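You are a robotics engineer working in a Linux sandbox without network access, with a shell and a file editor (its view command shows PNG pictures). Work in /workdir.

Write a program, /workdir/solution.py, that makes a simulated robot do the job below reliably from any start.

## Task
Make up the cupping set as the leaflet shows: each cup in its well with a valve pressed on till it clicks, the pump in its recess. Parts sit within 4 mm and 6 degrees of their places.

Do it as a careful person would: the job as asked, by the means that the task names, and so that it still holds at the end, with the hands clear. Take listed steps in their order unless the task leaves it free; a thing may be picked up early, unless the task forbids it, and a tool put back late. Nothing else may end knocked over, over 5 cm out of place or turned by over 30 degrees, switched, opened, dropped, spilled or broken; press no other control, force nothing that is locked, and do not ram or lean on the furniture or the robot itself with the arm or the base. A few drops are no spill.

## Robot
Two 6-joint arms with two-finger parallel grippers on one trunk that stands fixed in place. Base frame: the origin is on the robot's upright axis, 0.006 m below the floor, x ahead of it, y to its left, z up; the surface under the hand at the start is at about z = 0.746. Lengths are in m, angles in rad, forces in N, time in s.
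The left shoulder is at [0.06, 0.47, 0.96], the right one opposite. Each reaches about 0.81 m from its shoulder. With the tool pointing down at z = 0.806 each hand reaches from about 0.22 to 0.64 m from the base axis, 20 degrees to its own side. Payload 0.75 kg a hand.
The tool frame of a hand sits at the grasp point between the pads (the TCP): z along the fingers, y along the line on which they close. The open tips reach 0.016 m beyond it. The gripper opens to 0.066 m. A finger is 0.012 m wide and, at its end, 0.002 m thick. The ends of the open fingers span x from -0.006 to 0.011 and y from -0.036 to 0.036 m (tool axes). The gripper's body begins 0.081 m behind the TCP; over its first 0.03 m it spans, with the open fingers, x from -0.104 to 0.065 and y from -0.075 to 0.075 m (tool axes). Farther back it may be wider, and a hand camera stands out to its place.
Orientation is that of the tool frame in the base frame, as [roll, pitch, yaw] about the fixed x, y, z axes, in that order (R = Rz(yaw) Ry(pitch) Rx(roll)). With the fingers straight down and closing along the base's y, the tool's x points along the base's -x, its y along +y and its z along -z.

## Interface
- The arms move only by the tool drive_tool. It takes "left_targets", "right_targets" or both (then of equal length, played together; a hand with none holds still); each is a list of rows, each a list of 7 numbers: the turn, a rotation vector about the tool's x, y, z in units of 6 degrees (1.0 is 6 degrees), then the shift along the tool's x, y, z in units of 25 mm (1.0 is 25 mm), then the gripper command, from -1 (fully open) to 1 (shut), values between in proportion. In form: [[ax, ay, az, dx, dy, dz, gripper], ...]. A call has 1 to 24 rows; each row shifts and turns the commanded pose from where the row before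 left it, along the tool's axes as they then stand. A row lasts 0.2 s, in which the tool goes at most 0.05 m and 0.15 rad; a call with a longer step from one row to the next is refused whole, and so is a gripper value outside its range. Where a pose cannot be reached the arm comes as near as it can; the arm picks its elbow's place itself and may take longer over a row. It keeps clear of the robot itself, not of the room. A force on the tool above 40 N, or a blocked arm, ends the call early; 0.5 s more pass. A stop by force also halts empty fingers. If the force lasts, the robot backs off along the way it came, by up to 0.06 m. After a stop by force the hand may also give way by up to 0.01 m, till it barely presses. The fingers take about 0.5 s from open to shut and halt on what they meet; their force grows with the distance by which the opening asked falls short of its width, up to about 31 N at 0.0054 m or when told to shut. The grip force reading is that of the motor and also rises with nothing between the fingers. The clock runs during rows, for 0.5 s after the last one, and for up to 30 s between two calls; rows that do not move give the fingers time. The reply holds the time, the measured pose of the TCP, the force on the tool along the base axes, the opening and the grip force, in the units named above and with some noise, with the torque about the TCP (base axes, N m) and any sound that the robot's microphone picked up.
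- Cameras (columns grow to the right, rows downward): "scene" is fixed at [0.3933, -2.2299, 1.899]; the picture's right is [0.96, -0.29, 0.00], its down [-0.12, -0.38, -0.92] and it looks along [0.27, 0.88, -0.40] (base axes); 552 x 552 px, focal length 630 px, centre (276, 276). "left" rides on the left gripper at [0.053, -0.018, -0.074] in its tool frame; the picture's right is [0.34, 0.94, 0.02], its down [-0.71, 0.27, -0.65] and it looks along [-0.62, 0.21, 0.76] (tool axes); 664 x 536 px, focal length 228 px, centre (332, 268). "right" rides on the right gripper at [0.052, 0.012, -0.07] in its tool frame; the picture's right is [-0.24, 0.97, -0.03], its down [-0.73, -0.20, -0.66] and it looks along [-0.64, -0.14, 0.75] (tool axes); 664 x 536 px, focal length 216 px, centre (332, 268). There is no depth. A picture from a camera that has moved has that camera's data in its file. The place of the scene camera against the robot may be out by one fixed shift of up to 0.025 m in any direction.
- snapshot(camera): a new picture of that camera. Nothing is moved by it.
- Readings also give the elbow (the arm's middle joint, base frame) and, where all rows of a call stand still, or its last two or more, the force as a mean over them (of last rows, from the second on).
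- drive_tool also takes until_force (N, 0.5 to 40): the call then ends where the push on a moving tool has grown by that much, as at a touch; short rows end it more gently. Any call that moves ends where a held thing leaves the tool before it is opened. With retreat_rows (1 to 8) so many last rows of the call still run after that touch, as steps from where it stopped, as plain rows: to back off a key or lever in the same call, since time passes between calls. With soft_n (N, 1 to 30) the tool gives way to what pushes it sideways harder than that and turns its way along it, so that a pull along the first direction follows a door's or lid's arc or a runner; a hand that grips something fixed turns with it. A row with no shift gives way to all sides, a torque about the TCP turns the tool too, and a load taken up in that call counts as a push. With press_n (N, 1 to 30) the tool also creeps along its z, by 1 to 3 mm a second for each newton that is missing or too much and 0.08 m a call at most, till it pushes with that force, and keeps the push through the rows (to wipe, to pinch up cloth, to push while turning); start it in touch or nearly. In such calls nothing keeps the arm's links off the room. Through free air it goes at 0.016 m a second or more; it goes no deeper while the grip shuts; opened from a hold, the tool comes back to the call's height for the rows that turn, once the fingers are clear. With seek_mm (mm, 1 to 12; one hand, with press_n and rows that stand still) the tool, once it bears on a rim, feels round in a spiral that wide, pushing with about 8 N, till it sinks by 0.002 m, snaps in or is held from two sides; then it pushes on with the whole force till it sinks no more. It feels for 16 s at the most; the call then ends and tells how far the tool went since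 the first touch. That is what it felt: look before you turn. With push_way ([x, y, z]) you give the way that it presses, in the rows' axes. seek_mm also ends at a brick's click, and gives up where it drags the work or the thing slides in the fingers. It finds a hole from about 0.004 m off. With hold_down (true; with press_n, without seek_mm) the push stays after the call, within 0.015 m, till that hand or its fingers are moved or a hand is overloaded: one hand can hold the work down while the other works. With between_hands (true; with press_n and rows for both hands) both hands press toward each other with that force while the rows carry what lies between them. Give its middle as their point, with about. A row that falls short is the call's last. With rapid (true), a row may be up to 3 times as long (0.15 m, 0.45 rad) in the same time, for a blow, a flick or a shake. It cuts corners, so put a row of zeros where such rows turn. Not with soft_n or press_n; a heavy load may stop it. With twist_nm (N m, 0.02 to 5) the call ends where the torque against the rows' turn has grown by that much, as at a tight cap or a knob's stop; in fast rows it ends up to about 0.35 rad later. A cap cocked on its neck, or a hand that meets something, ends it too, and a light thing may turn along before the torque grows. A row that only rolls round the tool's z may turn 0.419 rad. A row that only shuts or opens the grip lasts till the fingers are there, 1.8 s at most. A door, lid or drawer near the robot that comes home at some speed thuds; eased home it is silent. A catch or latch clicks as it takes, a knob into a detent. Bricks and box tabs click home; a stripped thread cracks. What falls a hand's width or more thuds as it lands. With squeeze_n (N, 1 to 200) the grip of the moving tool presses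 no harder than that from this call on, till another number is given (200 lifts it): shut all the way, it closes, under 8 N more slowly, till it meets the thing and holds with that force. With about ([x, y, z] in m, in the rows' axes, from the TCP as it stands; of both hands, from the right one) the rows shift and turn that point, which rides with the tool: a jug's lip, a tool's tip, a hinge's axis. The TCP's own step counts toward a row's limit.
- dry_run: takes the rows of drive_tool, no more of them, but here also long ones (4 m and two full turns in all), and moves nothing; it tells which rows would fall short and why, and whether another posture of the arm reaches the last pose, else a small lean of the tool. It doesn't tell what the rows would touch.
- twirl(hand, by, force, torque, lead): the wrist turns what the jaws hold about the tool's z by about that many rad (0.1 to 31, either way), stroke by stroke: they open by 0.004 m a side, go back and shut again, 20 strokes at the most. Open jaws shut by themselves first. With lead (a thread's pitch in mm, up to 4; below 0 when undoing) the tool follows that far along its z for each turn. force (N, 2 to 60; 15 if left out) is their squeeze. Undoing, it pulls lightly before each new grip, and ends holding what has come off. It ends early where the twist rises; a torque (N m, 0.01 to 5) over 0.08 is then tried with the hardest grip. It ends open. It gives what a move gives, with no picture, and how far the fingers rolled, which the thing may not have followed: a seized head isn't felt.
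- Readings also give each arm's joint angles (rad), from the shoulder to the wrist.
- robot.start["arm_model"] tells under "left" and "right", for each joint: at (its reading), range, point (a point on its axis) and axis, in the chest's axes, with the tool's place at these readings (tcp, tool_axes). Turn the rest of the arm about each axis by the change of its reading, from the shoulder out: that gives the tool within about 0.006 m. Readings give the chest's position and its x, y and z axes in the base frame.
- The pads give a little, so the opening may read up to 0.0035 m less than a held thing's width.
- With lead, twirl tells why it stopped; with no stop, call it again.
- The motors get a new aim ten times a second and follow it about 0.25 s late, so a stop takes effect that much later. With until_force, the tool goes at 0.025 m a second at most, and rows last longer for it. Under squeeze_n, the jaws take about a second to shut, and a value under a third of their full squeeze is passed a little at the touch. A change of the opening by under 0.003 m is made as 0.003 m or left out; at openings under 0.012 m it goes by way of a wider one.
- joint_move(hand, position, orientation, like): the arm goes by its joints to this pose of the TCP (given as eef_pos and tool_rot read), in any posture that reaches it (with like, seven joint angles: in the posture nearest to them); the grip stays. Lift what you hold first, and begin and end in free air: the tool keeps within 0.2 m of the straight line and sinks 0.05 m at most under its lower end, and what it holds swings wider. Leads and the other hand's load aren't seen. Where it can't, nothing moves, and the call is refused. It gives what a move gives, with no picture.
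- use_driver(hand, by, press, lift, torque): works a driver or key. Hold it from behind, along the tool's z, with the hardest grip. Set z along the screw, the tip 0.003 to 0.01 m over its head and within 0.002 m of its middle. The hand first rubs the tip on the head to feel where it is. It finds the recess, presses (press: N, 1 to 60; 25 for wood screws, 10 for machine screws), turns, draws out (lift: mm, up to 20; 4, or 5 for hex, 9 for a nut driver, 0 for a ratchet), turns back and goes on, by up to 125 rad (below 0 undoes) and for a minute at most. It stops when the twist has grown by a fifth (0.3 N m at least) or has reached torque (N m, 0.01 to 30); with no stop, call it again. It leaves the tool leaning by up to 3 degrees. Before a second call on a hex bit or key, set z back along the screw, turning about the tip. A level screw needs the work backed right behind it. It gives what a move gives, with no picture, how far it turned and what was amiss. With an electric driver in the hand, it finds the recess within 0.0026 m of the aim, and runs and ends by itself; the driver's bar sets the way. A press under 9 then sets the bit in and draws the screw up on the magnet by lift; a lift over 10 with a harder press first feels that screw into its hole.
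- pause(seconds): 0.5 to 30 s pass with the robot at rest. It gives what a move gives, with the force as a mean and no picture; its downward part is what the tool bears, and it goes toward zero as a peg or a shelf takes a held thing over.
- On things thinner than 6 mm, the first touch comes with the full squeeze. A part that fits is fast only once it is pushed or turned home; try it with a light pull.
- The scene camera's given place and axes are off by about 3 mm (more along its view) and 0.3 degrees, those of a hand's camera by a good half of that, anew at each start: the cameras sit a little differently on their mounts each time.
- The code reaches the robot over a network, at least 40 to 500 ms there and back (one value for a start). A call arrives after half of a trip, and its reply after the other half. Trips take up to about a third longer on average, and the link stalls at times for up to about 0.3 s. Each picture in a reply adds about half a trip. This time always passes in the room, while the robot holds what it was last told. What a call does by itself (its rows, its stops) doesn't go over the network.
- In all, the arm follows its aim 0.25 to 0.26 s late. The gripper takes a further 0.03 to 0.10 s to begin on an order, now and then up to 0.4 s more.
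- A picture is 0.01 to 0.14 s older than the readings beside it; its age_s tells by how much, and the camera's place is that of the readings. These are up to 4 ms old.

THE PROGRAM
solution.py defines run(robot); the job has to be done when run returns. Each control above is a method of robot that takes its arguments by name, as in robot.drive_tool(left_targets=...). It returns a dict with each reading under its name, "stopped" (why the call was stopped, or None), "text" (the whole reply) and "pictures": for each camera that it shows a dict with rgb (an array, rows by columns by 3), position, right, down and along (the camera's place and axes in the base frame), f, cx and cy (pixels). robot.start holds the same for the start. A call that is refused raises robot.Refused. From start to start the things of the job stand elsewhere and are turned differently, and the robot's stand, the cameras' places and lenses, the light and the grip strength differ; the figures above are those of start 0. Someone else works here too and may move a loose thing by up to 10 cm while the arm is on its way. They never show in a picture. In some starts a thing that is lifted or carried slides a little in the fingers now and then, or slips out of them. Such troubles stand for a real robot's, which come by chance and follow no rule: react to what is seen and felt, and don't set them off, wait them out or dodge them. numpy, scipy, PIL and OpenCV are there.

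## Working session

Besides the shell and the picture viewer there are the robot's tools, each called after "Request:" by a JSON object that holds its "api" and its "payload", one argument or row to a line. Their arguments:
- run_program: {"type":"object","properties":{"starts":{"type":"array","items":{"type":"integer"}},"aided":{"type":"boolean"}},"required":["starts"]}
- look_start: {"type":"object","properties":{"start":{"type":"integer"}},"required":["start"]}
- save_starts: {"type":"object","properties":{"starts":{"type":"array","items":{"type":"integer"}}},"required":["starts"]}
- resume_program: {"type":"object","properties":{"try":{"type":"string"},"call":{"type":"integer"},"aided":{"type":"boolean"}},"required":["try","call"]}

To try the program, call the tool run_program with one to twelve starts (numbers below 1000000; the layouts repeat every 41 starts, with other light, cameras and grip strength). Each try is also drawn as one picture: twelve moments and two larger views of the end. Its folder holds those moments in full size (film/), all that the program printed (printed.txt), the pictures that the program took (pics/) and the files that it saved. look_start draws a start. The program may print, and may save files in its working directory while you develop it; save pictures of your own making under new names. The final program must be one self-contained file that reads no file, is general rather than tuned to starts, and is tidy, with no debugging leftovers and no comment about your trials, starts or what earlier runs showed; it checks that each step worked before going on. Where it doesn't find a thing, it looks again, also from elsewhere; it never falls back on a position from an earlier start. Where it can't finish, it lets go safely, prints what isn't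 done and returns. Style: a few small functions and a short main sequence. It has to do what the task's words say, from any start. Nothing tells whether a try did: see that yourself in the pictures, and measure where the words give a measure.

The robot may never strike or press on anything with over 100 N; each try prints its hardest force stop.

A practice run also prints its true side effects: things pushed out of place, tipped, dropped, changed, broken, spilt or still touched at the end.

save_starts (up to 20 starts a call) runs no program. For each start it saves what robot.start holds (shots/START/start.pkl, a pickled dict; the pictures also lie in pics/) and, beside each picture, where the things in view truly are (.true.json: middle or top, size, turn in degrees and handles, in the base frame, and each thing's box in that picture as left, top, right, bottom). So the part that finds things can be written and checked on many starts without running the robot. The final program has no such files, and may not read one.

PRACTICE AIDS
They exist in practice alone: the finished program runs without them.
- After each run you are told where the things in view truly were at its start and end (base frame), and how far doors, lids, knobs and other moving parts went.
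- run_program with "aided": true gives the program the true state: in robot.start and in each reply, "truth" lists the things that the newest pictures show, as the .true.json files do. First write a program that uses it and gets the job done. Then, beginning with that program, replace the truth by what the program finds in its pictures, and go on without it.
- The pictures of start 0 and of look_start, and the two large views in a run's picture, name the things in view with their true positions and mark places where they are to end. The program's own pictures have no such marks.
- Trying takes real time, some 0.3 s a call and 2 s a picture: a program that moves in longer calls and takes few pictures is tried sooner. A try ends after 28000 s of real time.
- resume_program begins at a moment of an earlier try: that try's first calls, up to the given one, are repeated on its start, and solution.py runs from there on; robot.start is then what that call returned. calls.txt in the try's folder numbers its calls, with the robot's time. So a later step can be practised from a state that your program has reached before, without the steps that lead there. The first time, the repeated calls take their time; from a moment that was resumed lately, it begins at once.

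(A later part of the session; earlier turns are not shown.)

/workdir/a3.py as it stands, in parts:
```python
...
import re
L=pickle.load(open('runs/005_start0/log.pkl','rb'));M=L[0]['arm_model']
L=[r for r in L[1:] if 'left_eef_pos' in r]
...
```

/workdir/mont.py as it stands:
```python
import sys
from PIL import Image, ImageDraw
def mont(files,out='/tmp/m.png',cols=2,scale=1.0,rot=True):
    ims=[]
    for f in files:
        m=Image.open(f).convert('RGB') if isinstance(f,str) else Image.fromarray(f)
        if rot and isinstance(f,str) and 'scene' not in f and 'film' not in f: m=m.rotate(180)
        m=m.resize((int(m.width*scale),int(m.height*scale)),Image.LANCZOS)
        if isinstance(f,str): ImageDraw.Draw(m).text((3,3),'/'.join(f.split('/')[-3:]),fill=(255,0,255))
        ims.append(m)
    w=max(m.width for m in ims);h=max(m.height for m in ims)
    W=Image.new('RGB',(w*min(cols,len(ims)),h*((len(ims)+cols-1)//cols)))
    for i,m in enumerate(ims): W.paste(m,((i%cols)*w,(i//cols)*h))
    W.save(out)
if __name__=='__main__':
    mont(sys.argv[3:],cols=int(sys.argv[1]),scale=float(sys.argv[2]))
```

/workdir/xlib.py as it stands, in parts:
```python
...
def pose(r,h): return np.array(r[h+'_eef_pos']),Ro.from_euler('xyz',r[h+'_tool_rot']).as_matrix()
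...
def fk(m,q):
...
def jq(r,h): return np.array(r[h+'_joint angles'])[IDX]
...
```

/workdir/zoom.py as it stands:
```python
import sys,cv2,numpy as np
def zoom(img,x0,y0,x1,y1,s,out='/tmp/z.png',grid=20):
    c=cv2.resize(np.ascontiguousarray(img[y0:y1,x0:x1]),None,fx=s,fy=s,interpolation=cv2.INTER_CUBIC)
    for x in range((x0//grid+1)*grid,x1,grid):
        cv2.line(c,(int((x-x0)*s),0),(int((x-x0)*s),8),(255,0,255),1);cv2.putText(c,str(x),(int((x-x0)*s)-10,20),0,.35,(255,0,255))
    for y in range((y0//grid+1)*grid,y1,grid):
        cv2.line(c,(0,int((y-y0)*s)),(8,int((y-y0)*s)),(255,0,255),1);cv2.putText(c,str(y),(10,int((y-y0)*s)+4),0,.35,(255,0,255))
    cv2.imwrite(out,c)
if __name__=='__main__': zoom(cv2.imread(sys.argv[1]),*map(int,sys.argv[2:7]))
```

View /tmp/z.png

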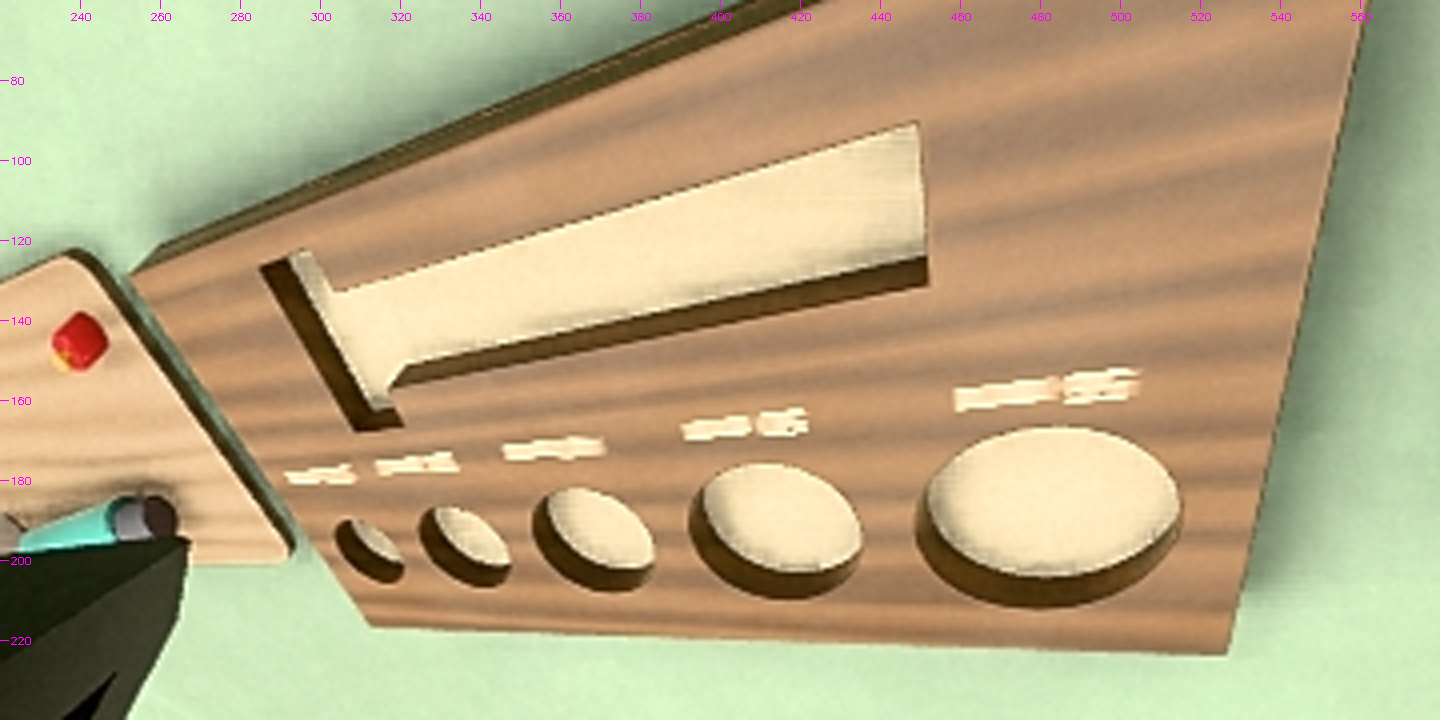

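```bash
cd /workdir; cat > a4.py <<'E'
import cv2,numpy as np
from zoom import zoom
im=cv2.imread('runs/006_start0/pics/022_left.png')
src=np.float32([[252.5,128.5],[312.75,216.5],[527,223.75],[573.7,1.9]])-.5
dst=np.float32([[158,-85],[158,85],[-158,85],[-158,-85]])
H=cv2.getPerspectiveTransform(src,dst)
def m(*p): return cv2.perspectiveTransform(np.float32([[[220+p[0]/4-.5,60+p[1]/4-.5]]]),H)[0,0].round(1)
for p in [(919,121),(929,286),(392,386),(405,426),(355,432),(259,266),(307,250),(332,293)]: print(m(*p))
A=np.array([[4,0,680],[0,-4,400],[0,0,1.]])
w=cv2.warpPerspective(im,A@H,(1360,800),flags=cv2.INTER_CUBIC)
for x in range(-160,161,20): cv2.line(w,(680+4*x,0),(680+4*x,800),(255,0,255),1);cv2.putText(w,str(x),(682+4*x,12),0,.4,(255,0,0))
for y in range(-80,81,20): cv2.line(w,(0,400-4*y),(1360,400-4*y),(255,0,255),1);cv2.putText(w,str(y),(2,398-4*y),0,.4,(255,0,0))
cv2.imwrite('/tmp/z.png',w)
E
python3 a4.py; python3 -c "
from mont import mont
import glob
mont(['runs/006_start0/pics/%s_left.png'%k for k in('057','064')]+['runs/006_start0/pics/%s_right.png'%k for k in('118','121')],rot=False)
import cv2,numpy as np
m=cv2.imread('/tmp/m.png');cv2.imwrite('/tmp/m.png',((m/255)**.5*255).astype('uint8'))"
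```

```text
[-94.6 -60.3]
[-94.  -27.3]
[ 69.4 -28. ]
[ 72.9 -13.3]
[ 97.2 -13.9]
[ 96.8 -74.2]
[ 74.2 -74. ]
[ 73.5 -60.6]
```

View /tmp/z.png

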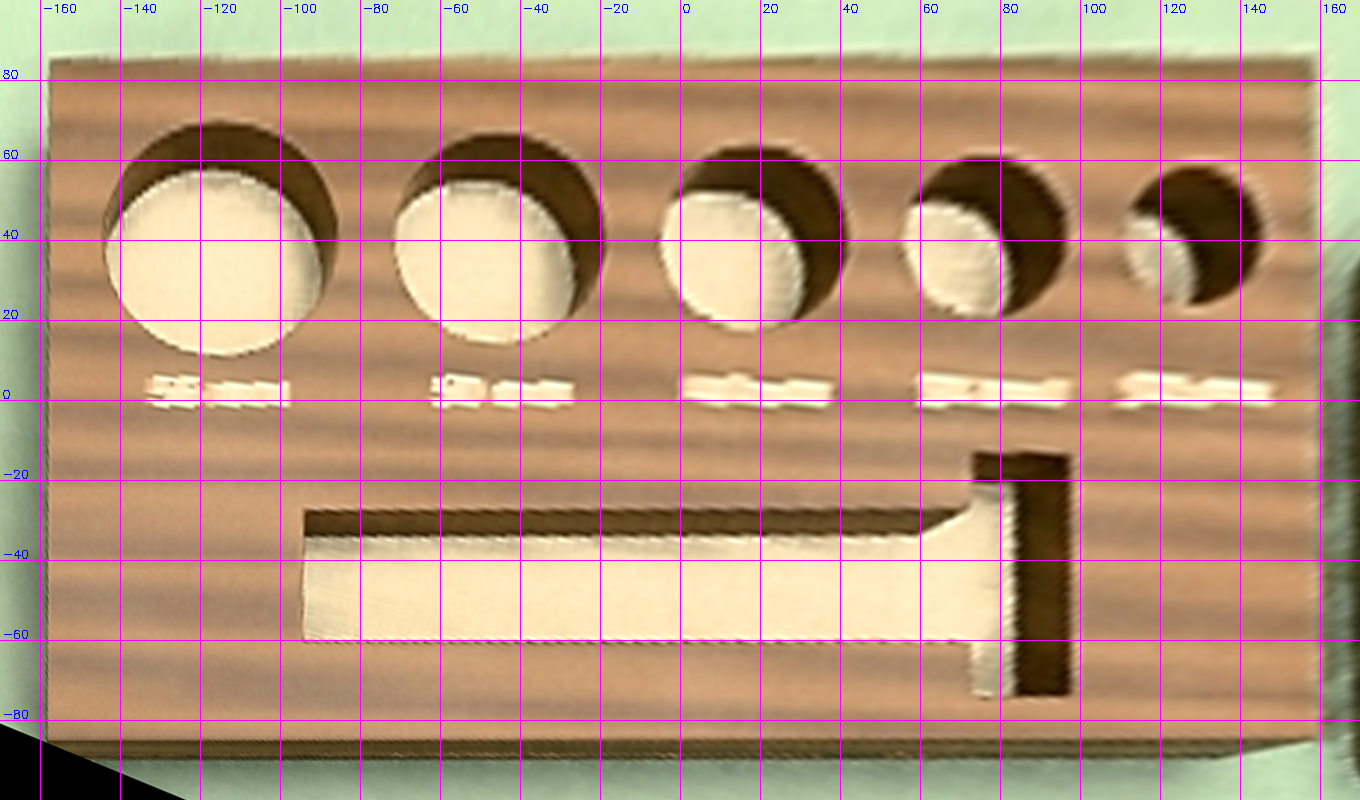

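View /tmp/m.png

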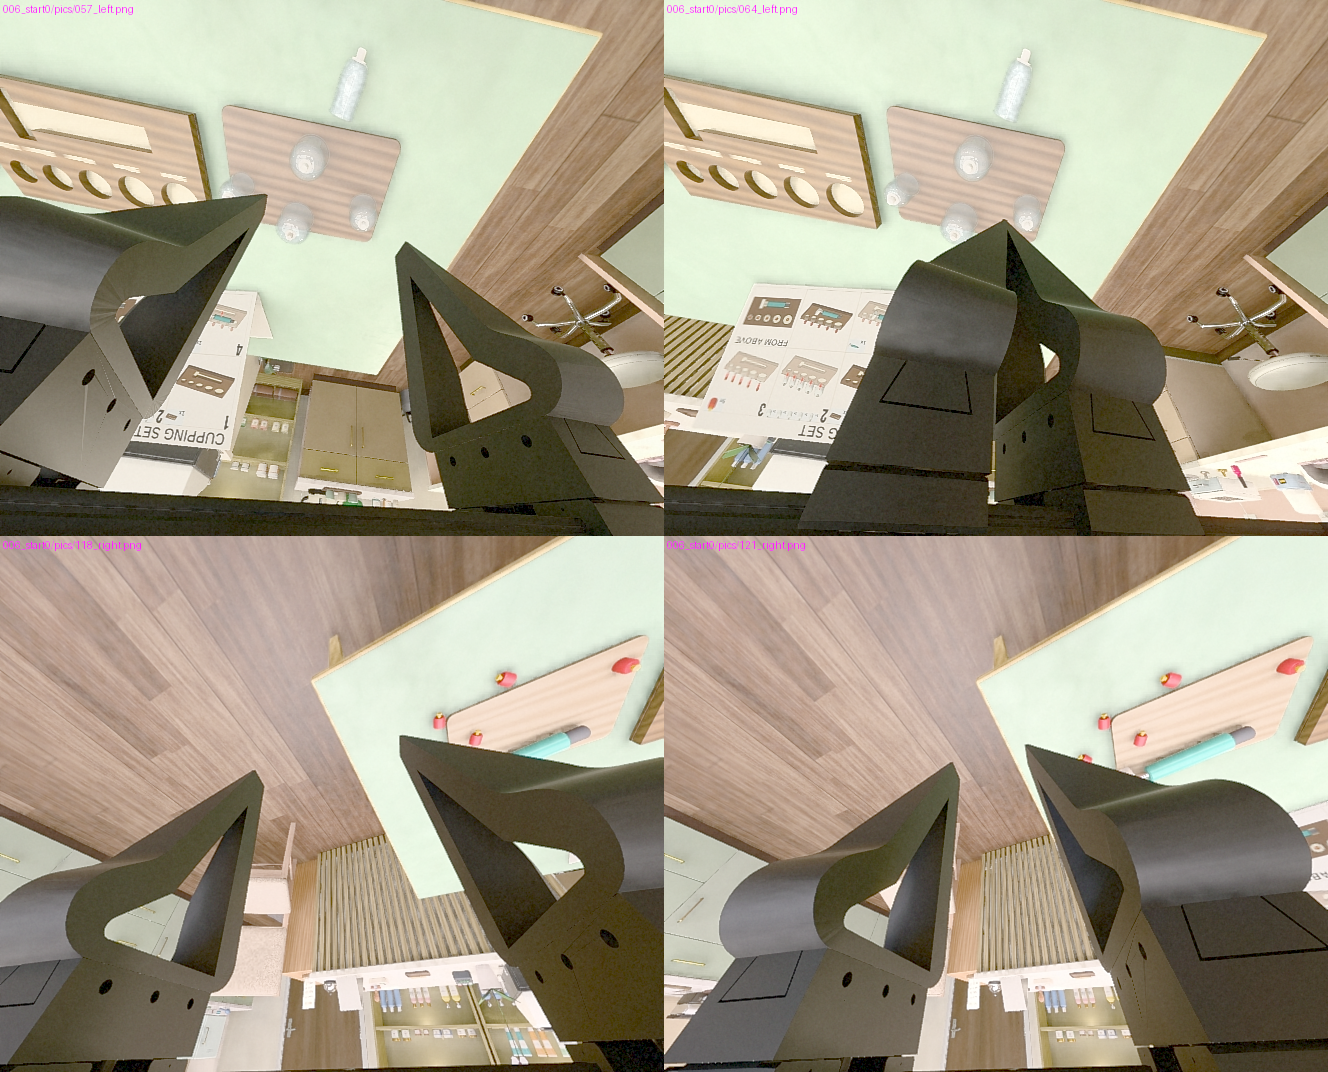

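```bash
cd /workdir; cat > a5.py <<'E'
from xlib import *
L=pickle.load(open('runs/006_start0/log.pkl','rb'))
F=[r for r in L if r.get('tag')=='finger']
def bp(r,h,pts,y):
    p=r['pictures'][h];t,R=pose(r['read'],h);C=R.T@np.c_[p['right'],p['down'],p['along']];c=R.T@(p['position']-t)
    print(h,r['read'][h+'_opening'],y)
    for u,v in pts:
        d=C@[(u-p['cx'])/p['f'],(v-p['cy'])/p['f'],1];print('  ',(u,v),((c+d*(y-c[1])/d[1])*1000).round(1))
bp(F[0],'left',[(406,241),(396,257),(415,440),(432,452),(490,315),(540,345),(562,385),(555,415),(575,482),(442,507)],.033)
bp(F[0],'left',[(267,195),(265,219),(150,418),(185,247),(140,245),(100,280),(90,320)],-.033)
bp(F[3],'right',[(255,770-536),(264,785-536),(235,980-536),(170,840-536),(100,870-536),(66,925-536),(75,960-536)],-.033)
bp(F[3],'right',[(400,736-536),(401,757-536),(505,965-536),(500,793-536),(570,795-536),(622,860-536)],.033)
print([ (r['read']['left_opening'],r['read']['right_opening'],r['read']['left_grasp_force']) for r in F])
E
python3 a5.py
```

```text
left 0.0661 0.033
   (406, 241) [ 8.5 33.  14.7]
   (396, 257) [-0.9 33.  13.9]
   (415, 440) [-16.4  33.  -56. ]
   (432, 452) [-10.1  33.  -59.8]
   (490, 315) [ 23.8  33.  -39. ]
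   (540, 345) [ 29.2  33.  -50. ]
   (562, 385) [ 28.1  33.  -57.1]
   (555, 415) [ 24.2  33.  -60.5]
   (575, 482) [ 21.1  33.  -68.7]
   (442, 507) [-11.5  33.  -69.9]
left 0.0661 -0.033
   (267, 195) [  3.8 -33.   23.4]
   (265, 219) [-13.2 -33.   30.7]
   (150, 418) [ -2.2 -33.  -61.7]
   (185, 247) [ 26. -33. -46.]
   (140, 245) [ 32.9 -33.  -54.7]
   (100, 280) [ 32.9 -33.  -60.2]
   (90, 320) [ 29.9 -33.  -62.4]
right 0.0661 -0.033
   (255, 234) [  8.3 -33.   14.5]
   (264, 249) [ -0.8 -33.   15. ]
   (235, 444) [-16.9 -33.  -56.8]
   (170, 304) [ 22.8 -33.  -37.8]
   (100, 334) [ 30.  -33.  -49.9]
   (66, 389) [ 28.5 -33.  -57.9]
   (75, 424) [ 24.3 -33.  -61.1]
right 0.0661 0.033
   (400, 200) [ 6.7 33.  17.5]
   (401, 221) [-3.5 33.  17.2]
   (505, 429) [ -7.4  33.  -60.3]
   (500, 257) [ 25.1  33.  -44.7]
   (570, 259) [ 32.1  33.  -53.7]
   (622, 324) [ 29.9  33.  -60.3]
[(0.0661, 0.0661, 0.0), (0.033, 0.0661, 0.0), (0.0, 0.0661, 23.9), (0.0, 0.0661, 24.4), (0.0, 0.033, 24.2), (0.0, 0.0, 24.4)]
```

```bash
mkdir -p /workdir/src; cd /workdir; cat > a6.py <<'E'
# holder geometry + camera poses from the calibration pictures
from xlib import *
import cv2,sys
from scipy.optimize import least_squares
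def T4(R=np.eye(3),p=(0,0,0)):
    T=np.eye(4);T[:3,:3]=R;T[:3,3]=p;return T
def exp6(x): return T4(cv2.Rodrigues(np.array(x[3:6],float))[0],x[:3])
def ap(T,P): return P@T[:3,:3].T+T[:3,3]
inv=np.linalg.inv
G0=np.array([-115,-45.5,18,76,128,40,1.2,-94.5,73,97,-44,16.5,30,14,0,0,0,0.])
def edges(eye,G):
    G=G/1000;P=[];N=[];S=[]
    def seg(a,b,z):
        a,b=np.array(a),np.array(b);n=max(2,int(np.linalg.norm(b-a)/.005));t=(np.arange(n)+.5)/n;d=(b-a)/np.linalg.norm(b-a)
        return np.c_[a+t[:,None]*(b-a),np.full(n,z)],np.tile([d[1],-d[0],0],(n,1))
    c=[(-.158,-.085),(.158,-.085),(.158,.085),(-.158,.085)]
    for i in range(4):
        p,n=seg(c[i],c[(i+1)%4],0)
        if (eye-p[0])@n[0]>0: p=p-[0,0,.022]
        P.append(p);N.append(n);S.append(np.full(len(p),2))
    hp=[];hn=[]
    for k in range(5):
        a=np.arange(32)*np.pi/16;n=np.c_[np.cos(a),np.sin(a),0*a];hp.append([G[k],G[5],0]+n*(.028-.003*k+G[6]));hn.append(n)
    x0,x1,x2,y,w,W=G[7:13];c=[(x0,y-w),(x1,y-w),(x1,y-W),(x2,y-W),(x2,y+W),(x1,y+W),(x1,y+w),(x0,y+w)]
    for i,m in enumerate([32,2,4,10,4,2,32,6]):
        a,b=np.array(c[i]),np.array(c[(i+1)%8]);t=(np.arange(m)+.75)/(m+.5);d=(b-a)/np.linalg.norm(b-a)
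        hp.append(np.c_[a+t[:,None]*(b-a),np.zeros(m)]);hn.append(np.tile([d[1],-d[0],0],(m,1)))
    hp=np.vstack(hp);hn=np.vstack(hn)
    def inside(p):
        d=np.max([.028-.003*k+G[6]-np.hypot(p[:,0]-G[k],p[:,1]-G[5]) for k in range(5)],0)
        d=np.maximum(d,np.min([p[:,0]-x0,x2-p[:,0],w-abs(p[:,1]-y)],0));return np.maximum(d,np.min([p[:,0]-x1,x2-p[:,0],W-abs(p[:,1]-y)],0))
    d=inside(hp+(hp-eye)*G[13]/eye[2]);P.append(hp);N.append(hn);S.append(np.where(d>.002,-1,np.where(d<-.002,1,0)))
    fp=hp-[0,0,G[13]];d=inside(fp+(eye-fp)*G[13]/(eye[2]+G[13]));P.append(fp);N.append(hn);S.append(np.where(d>.002,-1,0)*(((eye-fp)*hn).sum(1)<0))
    return np.vstack(P),np.vstack(N),np.concatenate(S)
class V:
    def __init__(s,r,h):
        p=r['pictures'][h];s.rgb=p['rgb'];s.f=p['f'];s.c=np.array([p['cx'],p['cy']])-.5;s.h=h;s.read=r['read']
        s.nom=T4(Ro.from_matrix(np.c_[p['right'],p['down'],p['along']]).as_matrix(),p['position']);t,R=pose(r['read'],h);s.tool=T4(R,t);s.mount=inv(s.tool)@s.nom
        s.img=cv2.GaussianBlur(s.rgb.astype(np.float32),(0,0),.7);m=np.zeros(s.rgb.shape[:2],np.uint8);o=r['read'][h+'_opening']/2
        sec=[(.016,-.002,.009,0,.003),(-.04,-.021,.025,.003,.016),(-.052,-.026,.033,.003,.021),(-.066,-.026,.033,.003,.025)]
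        for sg in(1,-1):
            for a,b in zip(sec,sec[1:]):
                pts=np.array([(x,sg*(o+y),k[0]) for k in(a,b) for x in k[1:3] for y in k[3:]]);cv2.fillConvexPoly(m,cv2.convexHull(s.proj(ap(inv(s.mount),pts)).astype(np.int32)),1)
        m[440:]=1;s.mask=cv2.dilate(m,np.ones((13,13)))>0
    def proj(s,P,G=None):
        x=P[:,:2]/np.maximum(P[:,2:],.003)
        if G is None:return x*s.f+s.c
        return x*(1+G[16]/1000+G[17]/1000*(x**2).sum(1,keepdims=True))*s.f+s.c+G[14:16]
def measure(v,T,G,R):
    P,N,S=edges(inv(T)[:3,3],G);uv=v.proj(ap(T,P));t=v.proj(ap(T,P+np.cross([0,0,1e-4],N)))-uv;n=np.c_[t[:,1],-t[:,0]];n/=np.linalg.norm(n,axis=1,keepdims=True)+1e-12
    n*=np.sign(((v.proj(ap(T,P+N*1e-4))-uv)*n).sum(1))[:,None]
    ok=(S!=0)&(uv>4).all(1)&(uv<[659,531]).all(1);ok[ok]=~v.mask[uv[ok,1].astype(int),uv[ok,0].astype(int)]
    i=np.where(ok)[0];k=np.arange(-R-1,R+1.01,.5);xy=(uv[i,None]+k[None,:,None]*n[i,None]).astype(np.float32)
    c=cv2.remap(v.img,xy[...,0],xy[...,1],cv2.INTER_LINEAR,borderMode=cv2.BORDER_REPLICATE)
    val=np.where((S[i]==2)[:,None],3*c[...,1]-2*c[...,0],S[i,None]*c[...,1]);g=val[:,2:]-val[:,:-2];kk=k[1:-1]
    j=(g[:,1:-1]*np.exp(-.5*(kk[1:-1]/R)**2)*((g[:,1:-1]>=g[:,2:])&(g[:,1:-1]>=g[:,:-2]))).argmax(1)+1;a=np.arange(len(i));l,m,r=g[a,j-1],g[a,j],g[a,j+1]
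    off=kk[j]+.25*(l-r)/np.minimum(l-2*m+r,-1e-6);good=(m>5)&(m>=l)&(m>=r)
    return i[good],(uv[i]+off[:,None]*n[i])[good],n[i][good],len(i)
def fit(v,T,G,Rs=(14,10,7,5,3,2,2)):
    for R in Rs:
        i,m,n,tot=measure(v,T,G,R);P=edges(inv(T)[:3,3],G)[0][i]
        if len(i)<30:return T,0
        f=lambda x:((v.proj(ap(exp6(x)@T,P))-m)*n).sum(1)
        s=least_squares(lambda x:np.r_[f(x),x[:3]*100,x[3:]*10],np.zeros(6),loss='cauchy',f_scale=R/5,max_nfev=8);T=exp6(s.x)@T
    return T,(abs(f(s.x*0+0)*0+s.fun[:-6])<.8).sum()/tot
def coarse(v,T):
    gx,gy=np.meshgrid(np.arange(-.18,.181,.006),np.arange(-.11,.111,.006));p=np.c_[gx.ravel(),gy.ravel(),0*gx.ravel()]
    w=np.where((abs(p[:,0])<.158)&(abs(p[:,1])<.085),1.,-1)
    im=np.tanh((v.img[...,0]-v.img[...,1])/10);im[v.mask]=0;im=cv2.GaussianBlur(im,(0,0),2);out=[]
    for a in np.arange(-9,10,1.5):
      for b in np.arange(-9,10,1.5):
        for c in(-4,0,4):
            U=inv(v.mount)@exp6(np.r_[0,0,0,np.radians([a,b,c])])@v.mount@T;uv=v.proj(ap(U,p)).astype(np.float32)
            out.append(((cv2.remap(im,uv[None,:,0],uv[None,:,1],0)[0]*w).sum(),U))
    out.sort(key=lambda o:-o[0]);return [o[1] for o in out[:3]]
if __name__=='__main__':
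    VS=[]
    for s in(0,10,22,16):
        L=pickle.load(open(f'runs/006_start{s}/log.pkl','rb'));H=L[0]['truth'][0];W=T4(Ro.from_euler('z',H['yaw'],degrees=True).as_matrix(),np.array(H['centre'])+[0,0,.011])
        for r in L:
            if r.get('tag')=='cal':
                v=V(r,list(r['pictures'])[0]);v.s=s;v.W=W;v.M=L[0]['arm_model'][v.h]
                v.T,v.score=max([fit(v,U,G0) for U in coarse(v,inv(v.nom)@W)],key=lambda o:o[1]);VS.append(v)
        print(s,np.round([v.score for v in VS if v.s==s],2))
    VS=[v for v in VS if v.score>.6];G=G0.copy()
    for it in range(3):
        A=np.eye(len(G))*1e-3;b=np.zeros(len(G));keep=[];rs=[]
        for v in VS:
            i,m,n,_=measure(v,v.T,G,2);eye=inv(v.T)[:3,3]
            f=lambda x:((v.proj(ap(exp6(x[:6])@v.T,edges(eye,G+x[6:])[0][i]),G+x[6:])-m)*n).sum(1)
            z=np.zeros(6+len(G));r=f(z);J=np.array([(f(e*1e-5)-r)/1e-5 for e in np.eye(len(z))]).T;w=1/(1+(r/.4)**2);Hh=J.T@(J*w[:,None]);g=J.T@(w*r);K=inv(Hh[:6,:6])
            A+=Hh[6:,6:]-Hh[6:,:6]@K@Hh[:6,6:];b+=g[6:]-Hh[6:,:6]@K@g[:6];keep.append((K,Hh,g));rs.append(r)
        d=-np.linalg.solve(A,b);G+=d
        for v,(K,Hh,g) in zip(VS,keep): v.T=exp6(-K@(g[:6]+Hh[:6,6:]@d))@v.T;v.cov=K*.1
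        print(G.round(2),np.median(abs(np.concatenate(rs))))
    pickle.dump([dict(s=v.s,h=v.h,T=v.T,W=v.W,M=v.M,read=v.read,mount=v.mount,tool=v.tool,cov=v.cov) for v in VS],open('cal.pkl','wb'))
E
time python3 a6.py
```

```text
0 [0.94 0.99 0.98 0.87 0.87 0.88 0.96 0.96 1.   0.99 0.93 0.98 0.97 0.99 0.87 0.99 0.99 0.99 0.97 0.84 0.92 0.9  0.9  0.89 0.9  0.96 0.78 0.83 0.91 0.71 0.85 0.86 0.93 0.89 0.86 0.84]
10 [0.95 0.86 0.92 0.97 0.97 0.96 0.94 0.77 0.96 0.85 0.85 0.8  0.77 0.79 0.37 0.94 0.96 0.85 0.95 0.84 0.88 0.87 0.89 0.9  0.99 0.96 0.93 0.89 0.92 0.92 0.91 0.92 0.82 0.9  0.95 0.84]
22 [0.92 0.94 0.97 0.85 0.87 0.84 0.9  0.89 0.93 0.96 0.91 0.96 0.95 0.97 0.91 0.96 0.91 0.77 0.99 0.95 0.92 0.98 0.98 0.98 0.92 0.94 0.9  0.86 0.98 0.92 0.94 0.94 0.94 0.92 0.87 0.97]
16 [0.87 0.37 0.99 0.95 0.94 0.96 0.98 0.94 0.97 0.99 0.95 0.99 0.97 0.99 0.38 0.99 0.97 0.94 0.97 0.88 0.86 0.88 0.87 0.88 0.95 0.95 0.89 0.92 0.83 0.9  0.87 0.89 0.87 0.96 0.93 0.97]
[-115.02  -45.44   18.12   75.82  127.55   39.87    1.19  -94.33   72.39   96.58  -44.37   16.33   30.18   13.28    0.15   -1.35   -1.4     1.16] 0.23755558940247506
[-115.02  -45.44   18.14   75.75  127.36   39.81    1.17  -94.24   72.13   96.4   -44.53   16.29   30.22   13.08    0.2    -1.73   -1.64    1.61] 0.1818577557662176
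[-115.02  -45.43   18.14   75.71  127.27   39.77    1.16  -94.17   71.99   96.3   -44.62   16.28   30.23   12.99    0.21   -1.82   -1.54    1.65] 0.17126319730829914
real	0m30.859s
user	0m30.124s
sys	0m0.892s
```

```bash
cd /workdir; sed -i 's/14,0,0,0,0.\])/13,0,0,0,0.,85,22])/; s/c=\[(-.158,-.085),(.158,-.085),(.158,.085),(-.158,.085)\]/c=[(-.158,-G[18]),(.158,-G[18]),(.158,G[18]),(-.158,G[18])]/; s/p=p-\[0,0,.022\]/p=p-[0,0,G[19]]/; s/n=max(2,int(np.linalg.norm(b-a)\/.005))/n=60 if np.linalg.norm(b-a)>.25 else 34/' a6.py; time python3 a6.py | tail -3
cat > a7.py <<'E'
from a6 import *
D=pickle.load(open('cal.pkl','rb'))
def log6(T): return np.r_[T[:3,3],Ro.from_matrix(T[:3,:3]).as_rotvec()]
for s in(10,22):
  for h in('left','right'):
    print(s,h)
    for d in D:
        if d['s']==s and d['h']==h:
            true=d['W']@inv(d['T'])@inv(d['mount']);e=log6(inv(d['tool'])@true)
            print(jq(d['read'],h).round(2),'dp world',((true-d['tool'])[:3,3]*1000).round(1),'rot tool',np.degrees(e[3:]).round(1))
E
python3 a7.py
```

```text
[-114.96  -45.45   18.04   75.66  127.31   40.02    1.12  -94.29   72.18   96.41  -43.96   16.28   30.08   12.92    0.04   -0.36   -2.1    -0.21   85.01   19.43] 0.19626907549940886
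[-114.94  -45.42   18.06   75.58  127.14   40.03    1.11  -94.19   71.92   96.26  -43.93   16.24   30.1    12.9     0.05   -0.3    -2.16   -0.46   85.01   18.71] 0.1482752265321107
[-114.94  -45.41   18.07   75.56  127.08   40.04    1.1   -94.14   71.84   96.22  -43.93   16.22   30.1    12.9     0.07   -0.26   -2.07   -0.5    85.02   18.54] 0.1371620257981132
10 left
[ 0.97  0.96  0.68 -0.15  1.17 -0.92] dp world [-0.9 -4.5  2.1] rot tool [-1.9  1.1  1.9]
[ 0.92  0.68  1.16 -0.    0.87 -0.14] dp world [-2.4 -4.2  1. ] rot tool [-1.4 -0.5  2.5]
[0.67 0.66 1.45 0.51 0.44 1.57] dp world [-5.1 -7.5 -0.4] rot tool [ 0.7 -0.6  3.3]
[ 0.83  0.72  0.82 -0.    1.1   0.4 ] dp world [-2.7 -4.5  0.1] rot tool [-1.2 -1.6  2.1]
[0.83 0.77 0.8  0.   1.11 0.4 ] dp world [-2.7 -4.3  0.3] rot tool [-1.3 -1.5  2. ]
[ 0.83  0.73  0.81 -0.01  1.11  0.4 ] dp world [-2.7 -4.2  0.2] rot tool [-1.2 -1.6  2. ]
[ 1.02  0.83  0.64 -0.43  1.3   1.05] dp world [-3.  -5.4  3.9] rot tool [ 0.3 -2.5  1.5]
[ 0.89  0.49  1.78 -0.07 -0.02  0.44] dp world [-7.8 -8.2  1.1] rot tool [ 1.4 -0.2  3.1]
[ 0.81  0.29  1.88  0.44 -0.03  1.41] dp world [-6.6 -9.2  1.3] rot tool [0.8 0.9 3.1]
[ 0.83  0.42  1.68  0.01  0.18 -0.23] dp world [-5.9 -7.4  0.9] rot tool [ 0.4 -0.9  3.2]
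[ 0.77  0.3   2.2  -0.28 -0.42 -0.53] dp world [-8.8 -9.7  0.7] rot tool [ 1.4 -1.8  2.8]
[ 0.94  0.41  1.65 -0.01  0.44  0.19] dp world [-4.6 -5.7  1.3] rot tool [-0.  -0.8  3.1]
[ 0.95  0.45  1.63 -0.    0.44  0.18] dp world [-4.8 -5.6  1.4] rot tool [-0.1 -0.8  3.1]
[ 0.94  0.41  1.66 -0.02  0.43  0.19] dp world [-4.7 -5.8  1.3] rot tool [-0.  -0.8  3.1]
[ 0.85  0.57  1.25 -0.    1.05  0.3 ] dp world [-1.1 -3.9  0.5] rot tool [-1.6 -1.2  2.2]
[ 0.81  0.54  1.39 -0.4   0.5  -1.48] dp world [-2.5 -8.7  3.4] rot tool [-1.2  0.6  2.9]
[ 0.75  0.39  1.83  0.02  0.17 -0.08] dp world [-5.  -7.4  1.3] rot tool [ 0.4 -0.7  3.3]
10 right
[ 0.5   0.09  1.92  0.57  0.6  -1.31] dp world [4.9 0.1 4.4] rot tool [ 1.2 -2.1 -1.1]
[0.68 0.09 2.21 0.   0.18 0.25] dp world [ 4.7 -1.3  2.6] rot tool [-0.7 -1.5 -0.5]
[ 0.4   0.39  1.58  0.57  0.83 -1.52] dp world [3.5 1.4 3.6] rot tool [ 1.8 -2.3 -1.6]
[0.56 0.33 1.71 0.   0.73 0.32] dp world [2.1 0.2 0.2] rot tool [-2.3 -1.  -1. ]
[ 0.58  0.32  1.72 -0.    0.73  0.33] dp world [ 1.8  0.3 -0. ] rot tool [-2.4 -1.  -1. ]
[ 0.57  0.28  1.73 -0.    0.72  0.33] dp world [ 1.8  0.3 -0.1] rot tool [-2.3 -1.  -1.1]
[ 0.95  0.85  0.61 -0.36  1.48 -1.23] dp world [-2.1  2.  -3.4] rot tool [ 0.5 -3.1 -2.6]
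[ 0.66  0.77  0.92 -0.    1.52 -0.08] dp world [-2.   2.5 -2. ] rot tool [-3.1 -2.  -3. ]
[ 0.46  0.7   1.03  0.26  1.44 -1.77] dp world [-1.8  4.6  0.8] rot tool [ 2.3 -2.7 -2.9]
[ 0.76  0.16  1.9   0.    0.61 -0.11] dp world [2.3 2.2 2. ] rot tool [-1.4 -1.8 -0.9]
[0.26 0.74 0.93 0.57 1.6  1.13] dp world [-1.3  1.6  0.5] rot tool [-3.4  2.  -3.6]
[0.58 0.46 1.35 0.01 1.04 0.11] dp world [ 0.7  0.9 -0.4] rot tool [-2.8 -1.5 -1.8]
[0.59 0.46 1.35 0.   1.04 0.11] dp world [ 0.9  1.  -0.4] rot tool [-2.7 -1.6 -1.8]
[ 0.59  0.41  1.37 -0.    1.03  0.1 ] dp world [ 0.3  1.  -0.7] rot tool [-2.7 -1.6 -1.8]
[ 0.69  0.37  2.02 -0.09  0.    0.88] dp world [ 4.7 -2.   2.7] rot tool [-1.  -1.4 -0.7]
[ 0.82  0.38  1.54 -0.    0.77 -0.2 ] dp world [1.8 2.6 2. ] rot tool [-1.6 -2.1 -1.2]
[ 0.79  0.35  1.45 -0.44  0.87 -0.66] dp world [-1.3  0.8 -2. ] rot tool [-0.4 -2.2 -1.2]
[0.58 0.5  1.49 0.   0.69 0.31] dp world [ 2.2 -0.7  0.7] rot tool [-2.2 -1.1 -1.1]
22 left
[ 1.07  0.59  1.19 -0.28  1.12  0.12] dp world [ -0.4 -13.8   3.1] rot tool [-5.4 -2.4  5.7]
[ 0.93  0.12  1.86  0.    0.78 -0.38] dp world [ -0.5 -10.6  -0.3] rot tool [-4.   0.1  7.5]
[0.8  0.64 1.09 0.13 1.24 0.75] dp world [ 2.  -6.7 -4.1] rot tool [-3.5 -4.7  5.2]
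[ 0.86  0.32  1.94 -0.02  0.27 -0.04] dp world [ -8.3 -16.6   0.6] rot tool [-0.8 -1.5  8.7]
[ 0.86  0.32  1.95  0.01  0.26 -0.06] dp world [ -8.3 -16.3   0.6] rot tool [-0.7 -1.4  8.8]
[ 0.86  0.29  1.96 -0.01  0.25 -0.06] dp world [ -8.6 -16.5   0.8] rot tool [-0.7 -1.5  8.7]
[ 0.75  0.02  2.1   0.19  0.58 -0.43] dp world [-1.4 -9.8 -0.9] rot tool [-2.9  0.1  8.1]
[ 0.82 -0.08  2.25 -0.    0.37 -0.19] dp world [ -4.  -13.5   1.5] rot tool [-1.5 -1.2  8.6]
[ 1.12  0.66  1.06 -0.36  1.52 -0.86] dp world [  3.7 -11.6   3.4] rot tool [-5.5  3.4  3.4]
[0.88 0.67 1.03 0.   1.44 0.2 ] dp world [ 3.5 -7.2 -3. ] rot tool [-5.9 -2.6  4. ]
[ 1.1   0.34  1.8  -0.51  0.77 -0.22] dp world [ -2.2 -17.6   4.1] rot tool [-4.4 -1.   7.3]
[ 1.11  0.42  1.37 -0.    1.16 -0.26] dp world [  1.4 -10.   -1.8] rot tool [-5.5  0.1  5.7]
[ 1.11  0.47  1.34  0.01  1.17 -0.26] dp world [ 1.3 -9.5 -2.4] rot tool [-5.5  0.1  5.6]
[ 1.11  0.43  1.37 -0.    1.16 -0.26] dp world [  1.4 -10.   -1.6] rot tool [-5.4  0.2  5.6]
[0.47 0.45 1.43 0.48 1.41 0.04] dp world [ -0.5  -1.5 -12.1] rot tool [-6.4 -0.7  4. ]
[0.93 0.69 0.7  0.   1.76 0.17] dp world [ 5.3 -7.3 -4. ] rot tool [-5.5 -2.1  2. ]
[ 1.02  0.19  2.   -0.49  0.37 -1.49] dp world [-10.4 -16.7   0.4] rot tool [-2.3  1.3  8.5]
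[1.02 0.24 2.03 0.   0.28 0.13] dp world [ -8.9 -14.6   0.4] rot tool [-0.5 -1.4  8.7]
22 right
[0.82 0.7  1.03 0.23 1.56 1.59] dp world [-0.6  0.9  0.8] rot tool [0.4 0.6 4.6]
[ 0.86  0.34  1.54  0.01  0.98 -0.39] dp world [-2.6 -4.2 -2.6] rot tool [0.  0.5 4.7]
[ 1.1   0.34  1.73 -0.38  0.62  0.57] dp world [-0.3 -5.2 -3.9] rot tool [0.5 0.9 4.8]
[ 0.99  0.41  1.39 -0.    1.29  0.03] dp world [-2.5 -3.2 -1.9] rot tool [-0.1  0.8  4.7]
[0.99 0.45 1.36 0.   1.31 0.03] dp world [-2.3 -3.5 -1.6] rot tool [-0.1  0.8  4.7]
[0.99 0.41 1.38 0.   1.3  0.03] dp world [-2.4 -3.4 -1.8] rot tool [-0.1  0.7  4.7]
[ 1.07 -0.05  2.1  -0.29  0.52  1.5 ] dp world [-1.9 -1.  -2.8] rot tool [ 0.9 -0.2  4.8]
[ 0.77 -0.09  2.29 -0.    0.38 -0.09] dp world [-1.3 -3.8 -2.5] rot tool [0.3 0.7 5. ]
[ 1.03  0.4   1.51 -0.05  1.01 -1.08] dp world [ 2.1 -5.7 -2.9] rot tool [-0.6  0.2  4.8]
[0.83 0.26 1.96 0.   0.43 0.3 ] dp world [-2.2 -3.9 -2.9] rot tool [0.6 0.2 4.9]
[0.8  0.35 1.49 0.49 1.21 1.76] dp world [0.9 0.9 1.1] rot tool [0.3 0.5 4.8]
[ 0.86  0.34  1.56  0.    1.02 -0.22] dp world [-3.6 -3.8 -2.4] rot tool [0.3 0.4 4.8]
[ 0.86  0.34  1.57  0.    1.02 -0.22] dp world [-3.2 -3.8 -2.2] rot tool [0.2 0.5 4.8]
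[ 0.86  0.3   1.58 -0.    1.01 -0.22] dp world [-3.5 -3.7 -2.7] rot tool [0.3 0.4 4.7]
[0.92 0.52 1.52 0.28 0.83 0.33] dp world [-0.9 -2.8 -0.9] rot tool [0.2 0.7 5.1]
[ 0.99  0.18  1.84  0.    0.65 -0.29] dp world [-0.4 -4.9 -2.8] rot tool [-0.   0.8  4.9]
[0.97 0.09 2.11 0.14 0.38 0.17] dp world [-0.6 -3.6 -3.3] rot tool [0.6 0.6 5. ]
[ 0.89  0.5   1.21  0.    1.53 -0.06] dp world [-3.6 -3.5 -2.1] rot tool [-0.1  0.3  4.6]
real	0m30.823s
user	0m30.276s
sys	0m0.736s
```

```bash
cd /workdir; cat > a8.py <<'E'
from a6 import *
np.set_printoptions(precision=1,suppress=True,linewidth=220)
D=pickle.load(open('cal.pkl','rb'))
def log6(T): return np.r_[T[:3,3],Ro.from_matrix(T[:3,:3]).as_rotvec()]
def F(m,q): P,R,J=fk(m,q);return T4(R,P)
def model(d,x):
    q=d['q'];T=F(d['M'],q+x[:6]+x[18:24]*d['g']+x[24:30]*d['sg']+x[30:36]*(q-[.7,.4,1.5,0,.7,0]))@d['res']
    return exp6(x[12:18])@T@exp6(x[6:12])
sets={'off':range(6),'off+mount':range(12),'off+mount+baseT':range(15),'+baseR':range(18),'off+mount+baseT+grav':[*range(15),*range(19,23)],'..+backlash':[*range(15),*range(19,30)],'..+scale':[*range(15),*range(19,36)]}
for s in(0,10,22,16):
  for h in('left','right'):
    E=[d for d in D if d['s']==s and d['h']==h]
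    for d in E:
        d['q']=jq(d['read'],h);d['res']=inv(F(d['M'],d['q']))@d['tool'];d['true']=d['W']@inv(d['T'])@inv(d['mount']);d['g']=-fk(d['M'],d['q'])[2][2]
        d['sg']=np.clip((d['q']-d['read']['cmd']-[0,.022,.006,0,.003,0])/[.003,.02,.009,.004,.007,.005],-1,1)
    print(s,h)
    for name,idx in sets.items():
        idx=list(idx)
        def res(y):
            x=np.zeros(36);x[idx]=y
            return np.r_[np.concatenate([log6(inv(model(d,x))@d['true'])*[1000,1000,1000,200,200,200] for d in E]),y*5,x[6:9]*200,x[9:12]*100]
        o=least_squares(res,np.zeros(len(idx)),max_nfev=6);r=o.fun[:6*len(E)].reshape(-1,6)
        print('   %-22s pos %.2f mm rot %.2f deg'%(name,np.sqrt((r[:,:3]**2).sum(1).mean()),np.degrees(np.sqrt((r[:,3:]**2).sum(1).mean())/200)),o.x*1000 if name in('off+mount+baseT','..+backlash') else '')
E
time python3 a8.py
```

```text
0 left
   off                    pos 1.45 mm rot 0.20 deg 
   off+mount              pos 0.74 mm rot 0.15 deg 
   off+mount+baseT        pos 0.59 mm rot 0.13 deg [-25.   -1.8  -0.4  58.    2.6 -56.7   1.4  -1.   -0.1   0.5  -2.5   0.2  -2.   -0.5   1.1]
   +baseR                 pos 0.56 mm rot 0.12 deg 
   off+mount+baseT+grav   pos 0.58 mm rot 0.13 deg 
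   ..+backlash            pos 0.56 mm rot 0.13 deg [-25.2   0.9  -5.7  58.1   2.  -57.1   1.4  -1.   -0.    0.6  -2.3   0.2  -2.5  -0.3   1.6  -1.4  11.3 -12.6  -2.8  -0.1   0.2  -0.1  -0.4   0.3  -0.3   0.5]
   ..+scale               pos 0.49 mm rot 0.12 deg 
0 right
   off                    pos 0.97 mm rot 0.20 deg 
   off+mount              pos 0.90 mm rot 0.18 deg 
   off+mount+baseT        pos 0.82 mm rot 0.15 deg [ 11.    6.7  -0.5 -25.1  -6.5  67.2   0.5   0.2  -0.3   1.1   1.8   0.1   2.8  -1.2   1.5]
   +baseR                 pos 0.80 mm rot 0.12 deg 
   off+mount+baseT+grav   pos 0.80 mm rot 0.14 deg 
   ..+backlash            pos 0.77 mm rot 0.14 deg [ 11.1  16.3 -11.3 -25.1  -7.9  67.2   0.6   0.2   0.1   1.1   2.1   0.1   2.4  -1.7   2.6 -11.9  24.1  27.4   1.4   0.    0.5  -0.1  -0.1   0.6   0.    0.4]
   ..+scale               pos 0.77 mm rot 0.14 deg 
10 left
   off                    pos 1.10 mm rot 0.22 deg 
   off+mount              pos 0.53 mm rot 0.12 deg 
   off+mount+baseT        pos 0.53 mm rot 0.12 deg [ 19.1   2.3  -3.8 -45.7 -12.6   2.1   1.2   0.4  -0.1   2.8   0.8   0.   -0.4  -0.1  -0.3]
   +baseR                 pos 0.54 mm rot 0.10 deg 
   off+mount+baseT+grav   pos 0.50 mm rot 0.12 deg 
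   ..+backlash            pos 0.49 mm rot 0.12 deg [ 19.3  -1.8  -5.1 -45.8 -12.9   2.2   1.2   0.4   0.    2.8   0.8   0.   -0.2  -0.1  -0.5   4.8   5.6   4.4   6.   -0.1   0.1  -0.   -0.1  -0.3  -0.2   0.4]
   ..+scale               pos 0.46 mm rot 0.12 deg 
10 right
   off                    pos 3.03 mm rot 0.46 deg 
   off+mount              pos 2.24 mm rot 0.33 deg 
   off+mount+baseT        pos 1.08 mm rot 0.20 deg [-12.3  -1.   -8.6  50.2 -19.9 -67.7  -0.9  -1.1   5.5  -4.2   0.5  -0.1  -6.3  -4.1  -0.3]
   +baseR                 pos 0.71 mm rot 0.13 deg 
   off+mount+baseT+grav   pos 1.09 mm rot 0.18 deg 
   ..+backlash            pos 1.05 mm rot 0.17 deg [-12.5   4.4  -2.1  50.1 -19.5 -67.9  -0.9  -1.    4.7  -4.4   0.5  -0.1  -6.5  -4.1  -0.7  -7.6 -23.6 -14.8  -1.1  -0.4   0.3  -0.4   0.4  -0.8   1.6   0.2]
   ..+scale               pos 0.95 mm rot 0.16 deg 
22 left
   off                    pos 1.57 mm rot 0.44 deg 
   off+mount              pos 1.22 mm rot 0.34 deg 
   off+mount+baseT        pos 0.80 mm rot 0.18 deg [  28.9    6.7   -3.3 -106.   -25.1  -26.    -1.4   -0.6    1.4   -2.6   -0.7    0.1   -4.8   -4.7   -0.1]
   +baseR                 pos 0.78 mm rot 0.18 deg 
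   off+mount+baseT+grav   pos 0.76 mm rot 0.17 deg 
   ..+backlash            pos 0.73 mm rot 0.17 deg [  29.2    0.5   -2.9 -106.2  -23.   -25.6   -1.6   -0.6    0.7   -2.4   -1.2    0.1   -4.5   -5.    -1.2    9.2    1.5  -24.2  -15.9   -0.1    0.4   -0.2    0.1   -0.     0.6    0.8]
   ..+scale               pos 0.69 mm rot 0.17 deg 
22 right
   off                    pos 2.31 mm rot 0.40 deg 
   off+mount              pos 1.15 mm rot 0.29 deg 
   off+mount+baseT        pos 1.14 mm rot 0.27 deg [-11.9  -2.2   9.2   9.    1.1  67.1   2.6   1.1   0.9   5.4   1.7   0.4  -1.5   1.9   1.1]
   +baseR                 pos 0.90 mm rot 0.23 deg 
   off+mount+baseT+grav   pos 1.14 mm rot 0.26 deg 
   ..+backlash            pos 1.14 mm rot 0.25 deg [-11.7  -7.    6.3   8.9   1.9  67.5   2.5   1.1   1.    5.3   1.5   0.4  -1.4   1.9   1.    9.    9.1  -7.    4.4   0.1  -0.1  -0.1   0.4  -0.4   1.2   0.6]
   ..+scale               pos 1.07 mm rot 0.25 deg 
16 left
   off                    pos 1.02 mm rot 0.20 deg 
   off+mount              pos 0.68 mm rot 0.17 deg 
   off+mount+baseT        pos 0.67 mm rot 0.12 deg [-48.1  -3.5  -1.2 129.3  30.6 -20.1   0.    0.    2.3  -0.3  -1.3   0.2   2.9   2.1  -1. ]
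   +baseR                 pos 0.50 mm rot 0.09 deg 
   off+mount+baseT+grav   pos 0.64 mm rot 0.11 deg 
   ..+backlash            pos 0.60 mm rot 0.11 deg [-48.7 -10.7   3.4 129.2  32.3 -20.6   0.   -0.2   1.5   0.1  -1.5   0.1   3.2   1.3  -2.6   7.6  -6.2 -13.7 -22.7  -0.2   0.3  -0.1  -0.2   0.   -1.1   0.2]
   ..+scale               pos 0.48 mm rot 0.10 deg 
16 right
   off                    pos 1.08 mm rot 0.30 deg 
   off+mount              pos 0.81 mm rot 0.25 deg 
   off+mount+baseT        pos 0.41 mm rot 0.09 deg [ 12.2  -0.8   2.3 -11.9  10.9 -11.4  -0.3   0.7   1.6   0.7  -2.4   0.    6.1  -3.    0.1]
   +baseR                 pos 0.39 mm rot 0.08 deg 
   off+mount+baseT+grav   pos 0.40 mm rot 0.09 deg 
   ..+backlash            pos 0.39 mm rot 0.09 deg [ 12.4   3.6  -1.7 -11.9  11.6 -11.3  -0.3   0.7   1.4   0.8  -2.4   0.    6.   -3.2   0.4  -5.8   8.7  -2.1 -12.   -0.    0.1  -0.3  -0.2   0.2   0.2   0.2]
   ..+scale               pos 0.33 mm rot 0.09 deg 
real	0m36.183s
user	0m36.329s
sys	0m0.052s
```

```bash
cd /workdir; cat > a9.py <<'E'
import pickle,json,cv2,numpy as np
out=[]
for s in range(43):
    d=pickle.load(open(f'shots/{s}/start.pkl','rb'));im=d['pictures']['left']['rgb']
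    B=np.array([t['box'] for t in json.load(open(f'shots/{s}/pics/000_left.true.json'))['things'] if 'box' in t and t['name'].endswith('cup')])
    if len(B)<4: continue
    c=(B[:,:2].min(0)+B[:,2:].max(0))//2;x,y=np.clip(c-[95,70],0,[664-190,536-140]);m=im[y:y+140,x:x+190][::-1,::-1]
    f=cv2.GaussianBlur(m.astype(np.float32),(0,0),.8)+10;b=f[...,2]/np.maximum(f[...,0],f[...,1])
    t=np.hstack([m,np.repeat(np.clip((b-.55)*500,0,255)[...,None],3,2).astype('uint8')]);cv2.putText(t,str(s),(2,12),0,.45,(255,0,255));out.append(t)
out=out[:32]
while len(out)%4: out.append(out[0]*0)
cv2.imwrite('/tmp/m.png',np.vstack([np.hstack(out[i:i+4]) for i in range(0,len(out),4)])[...,::-1])
E
python3 a9.py
```

```text
(no output)
```

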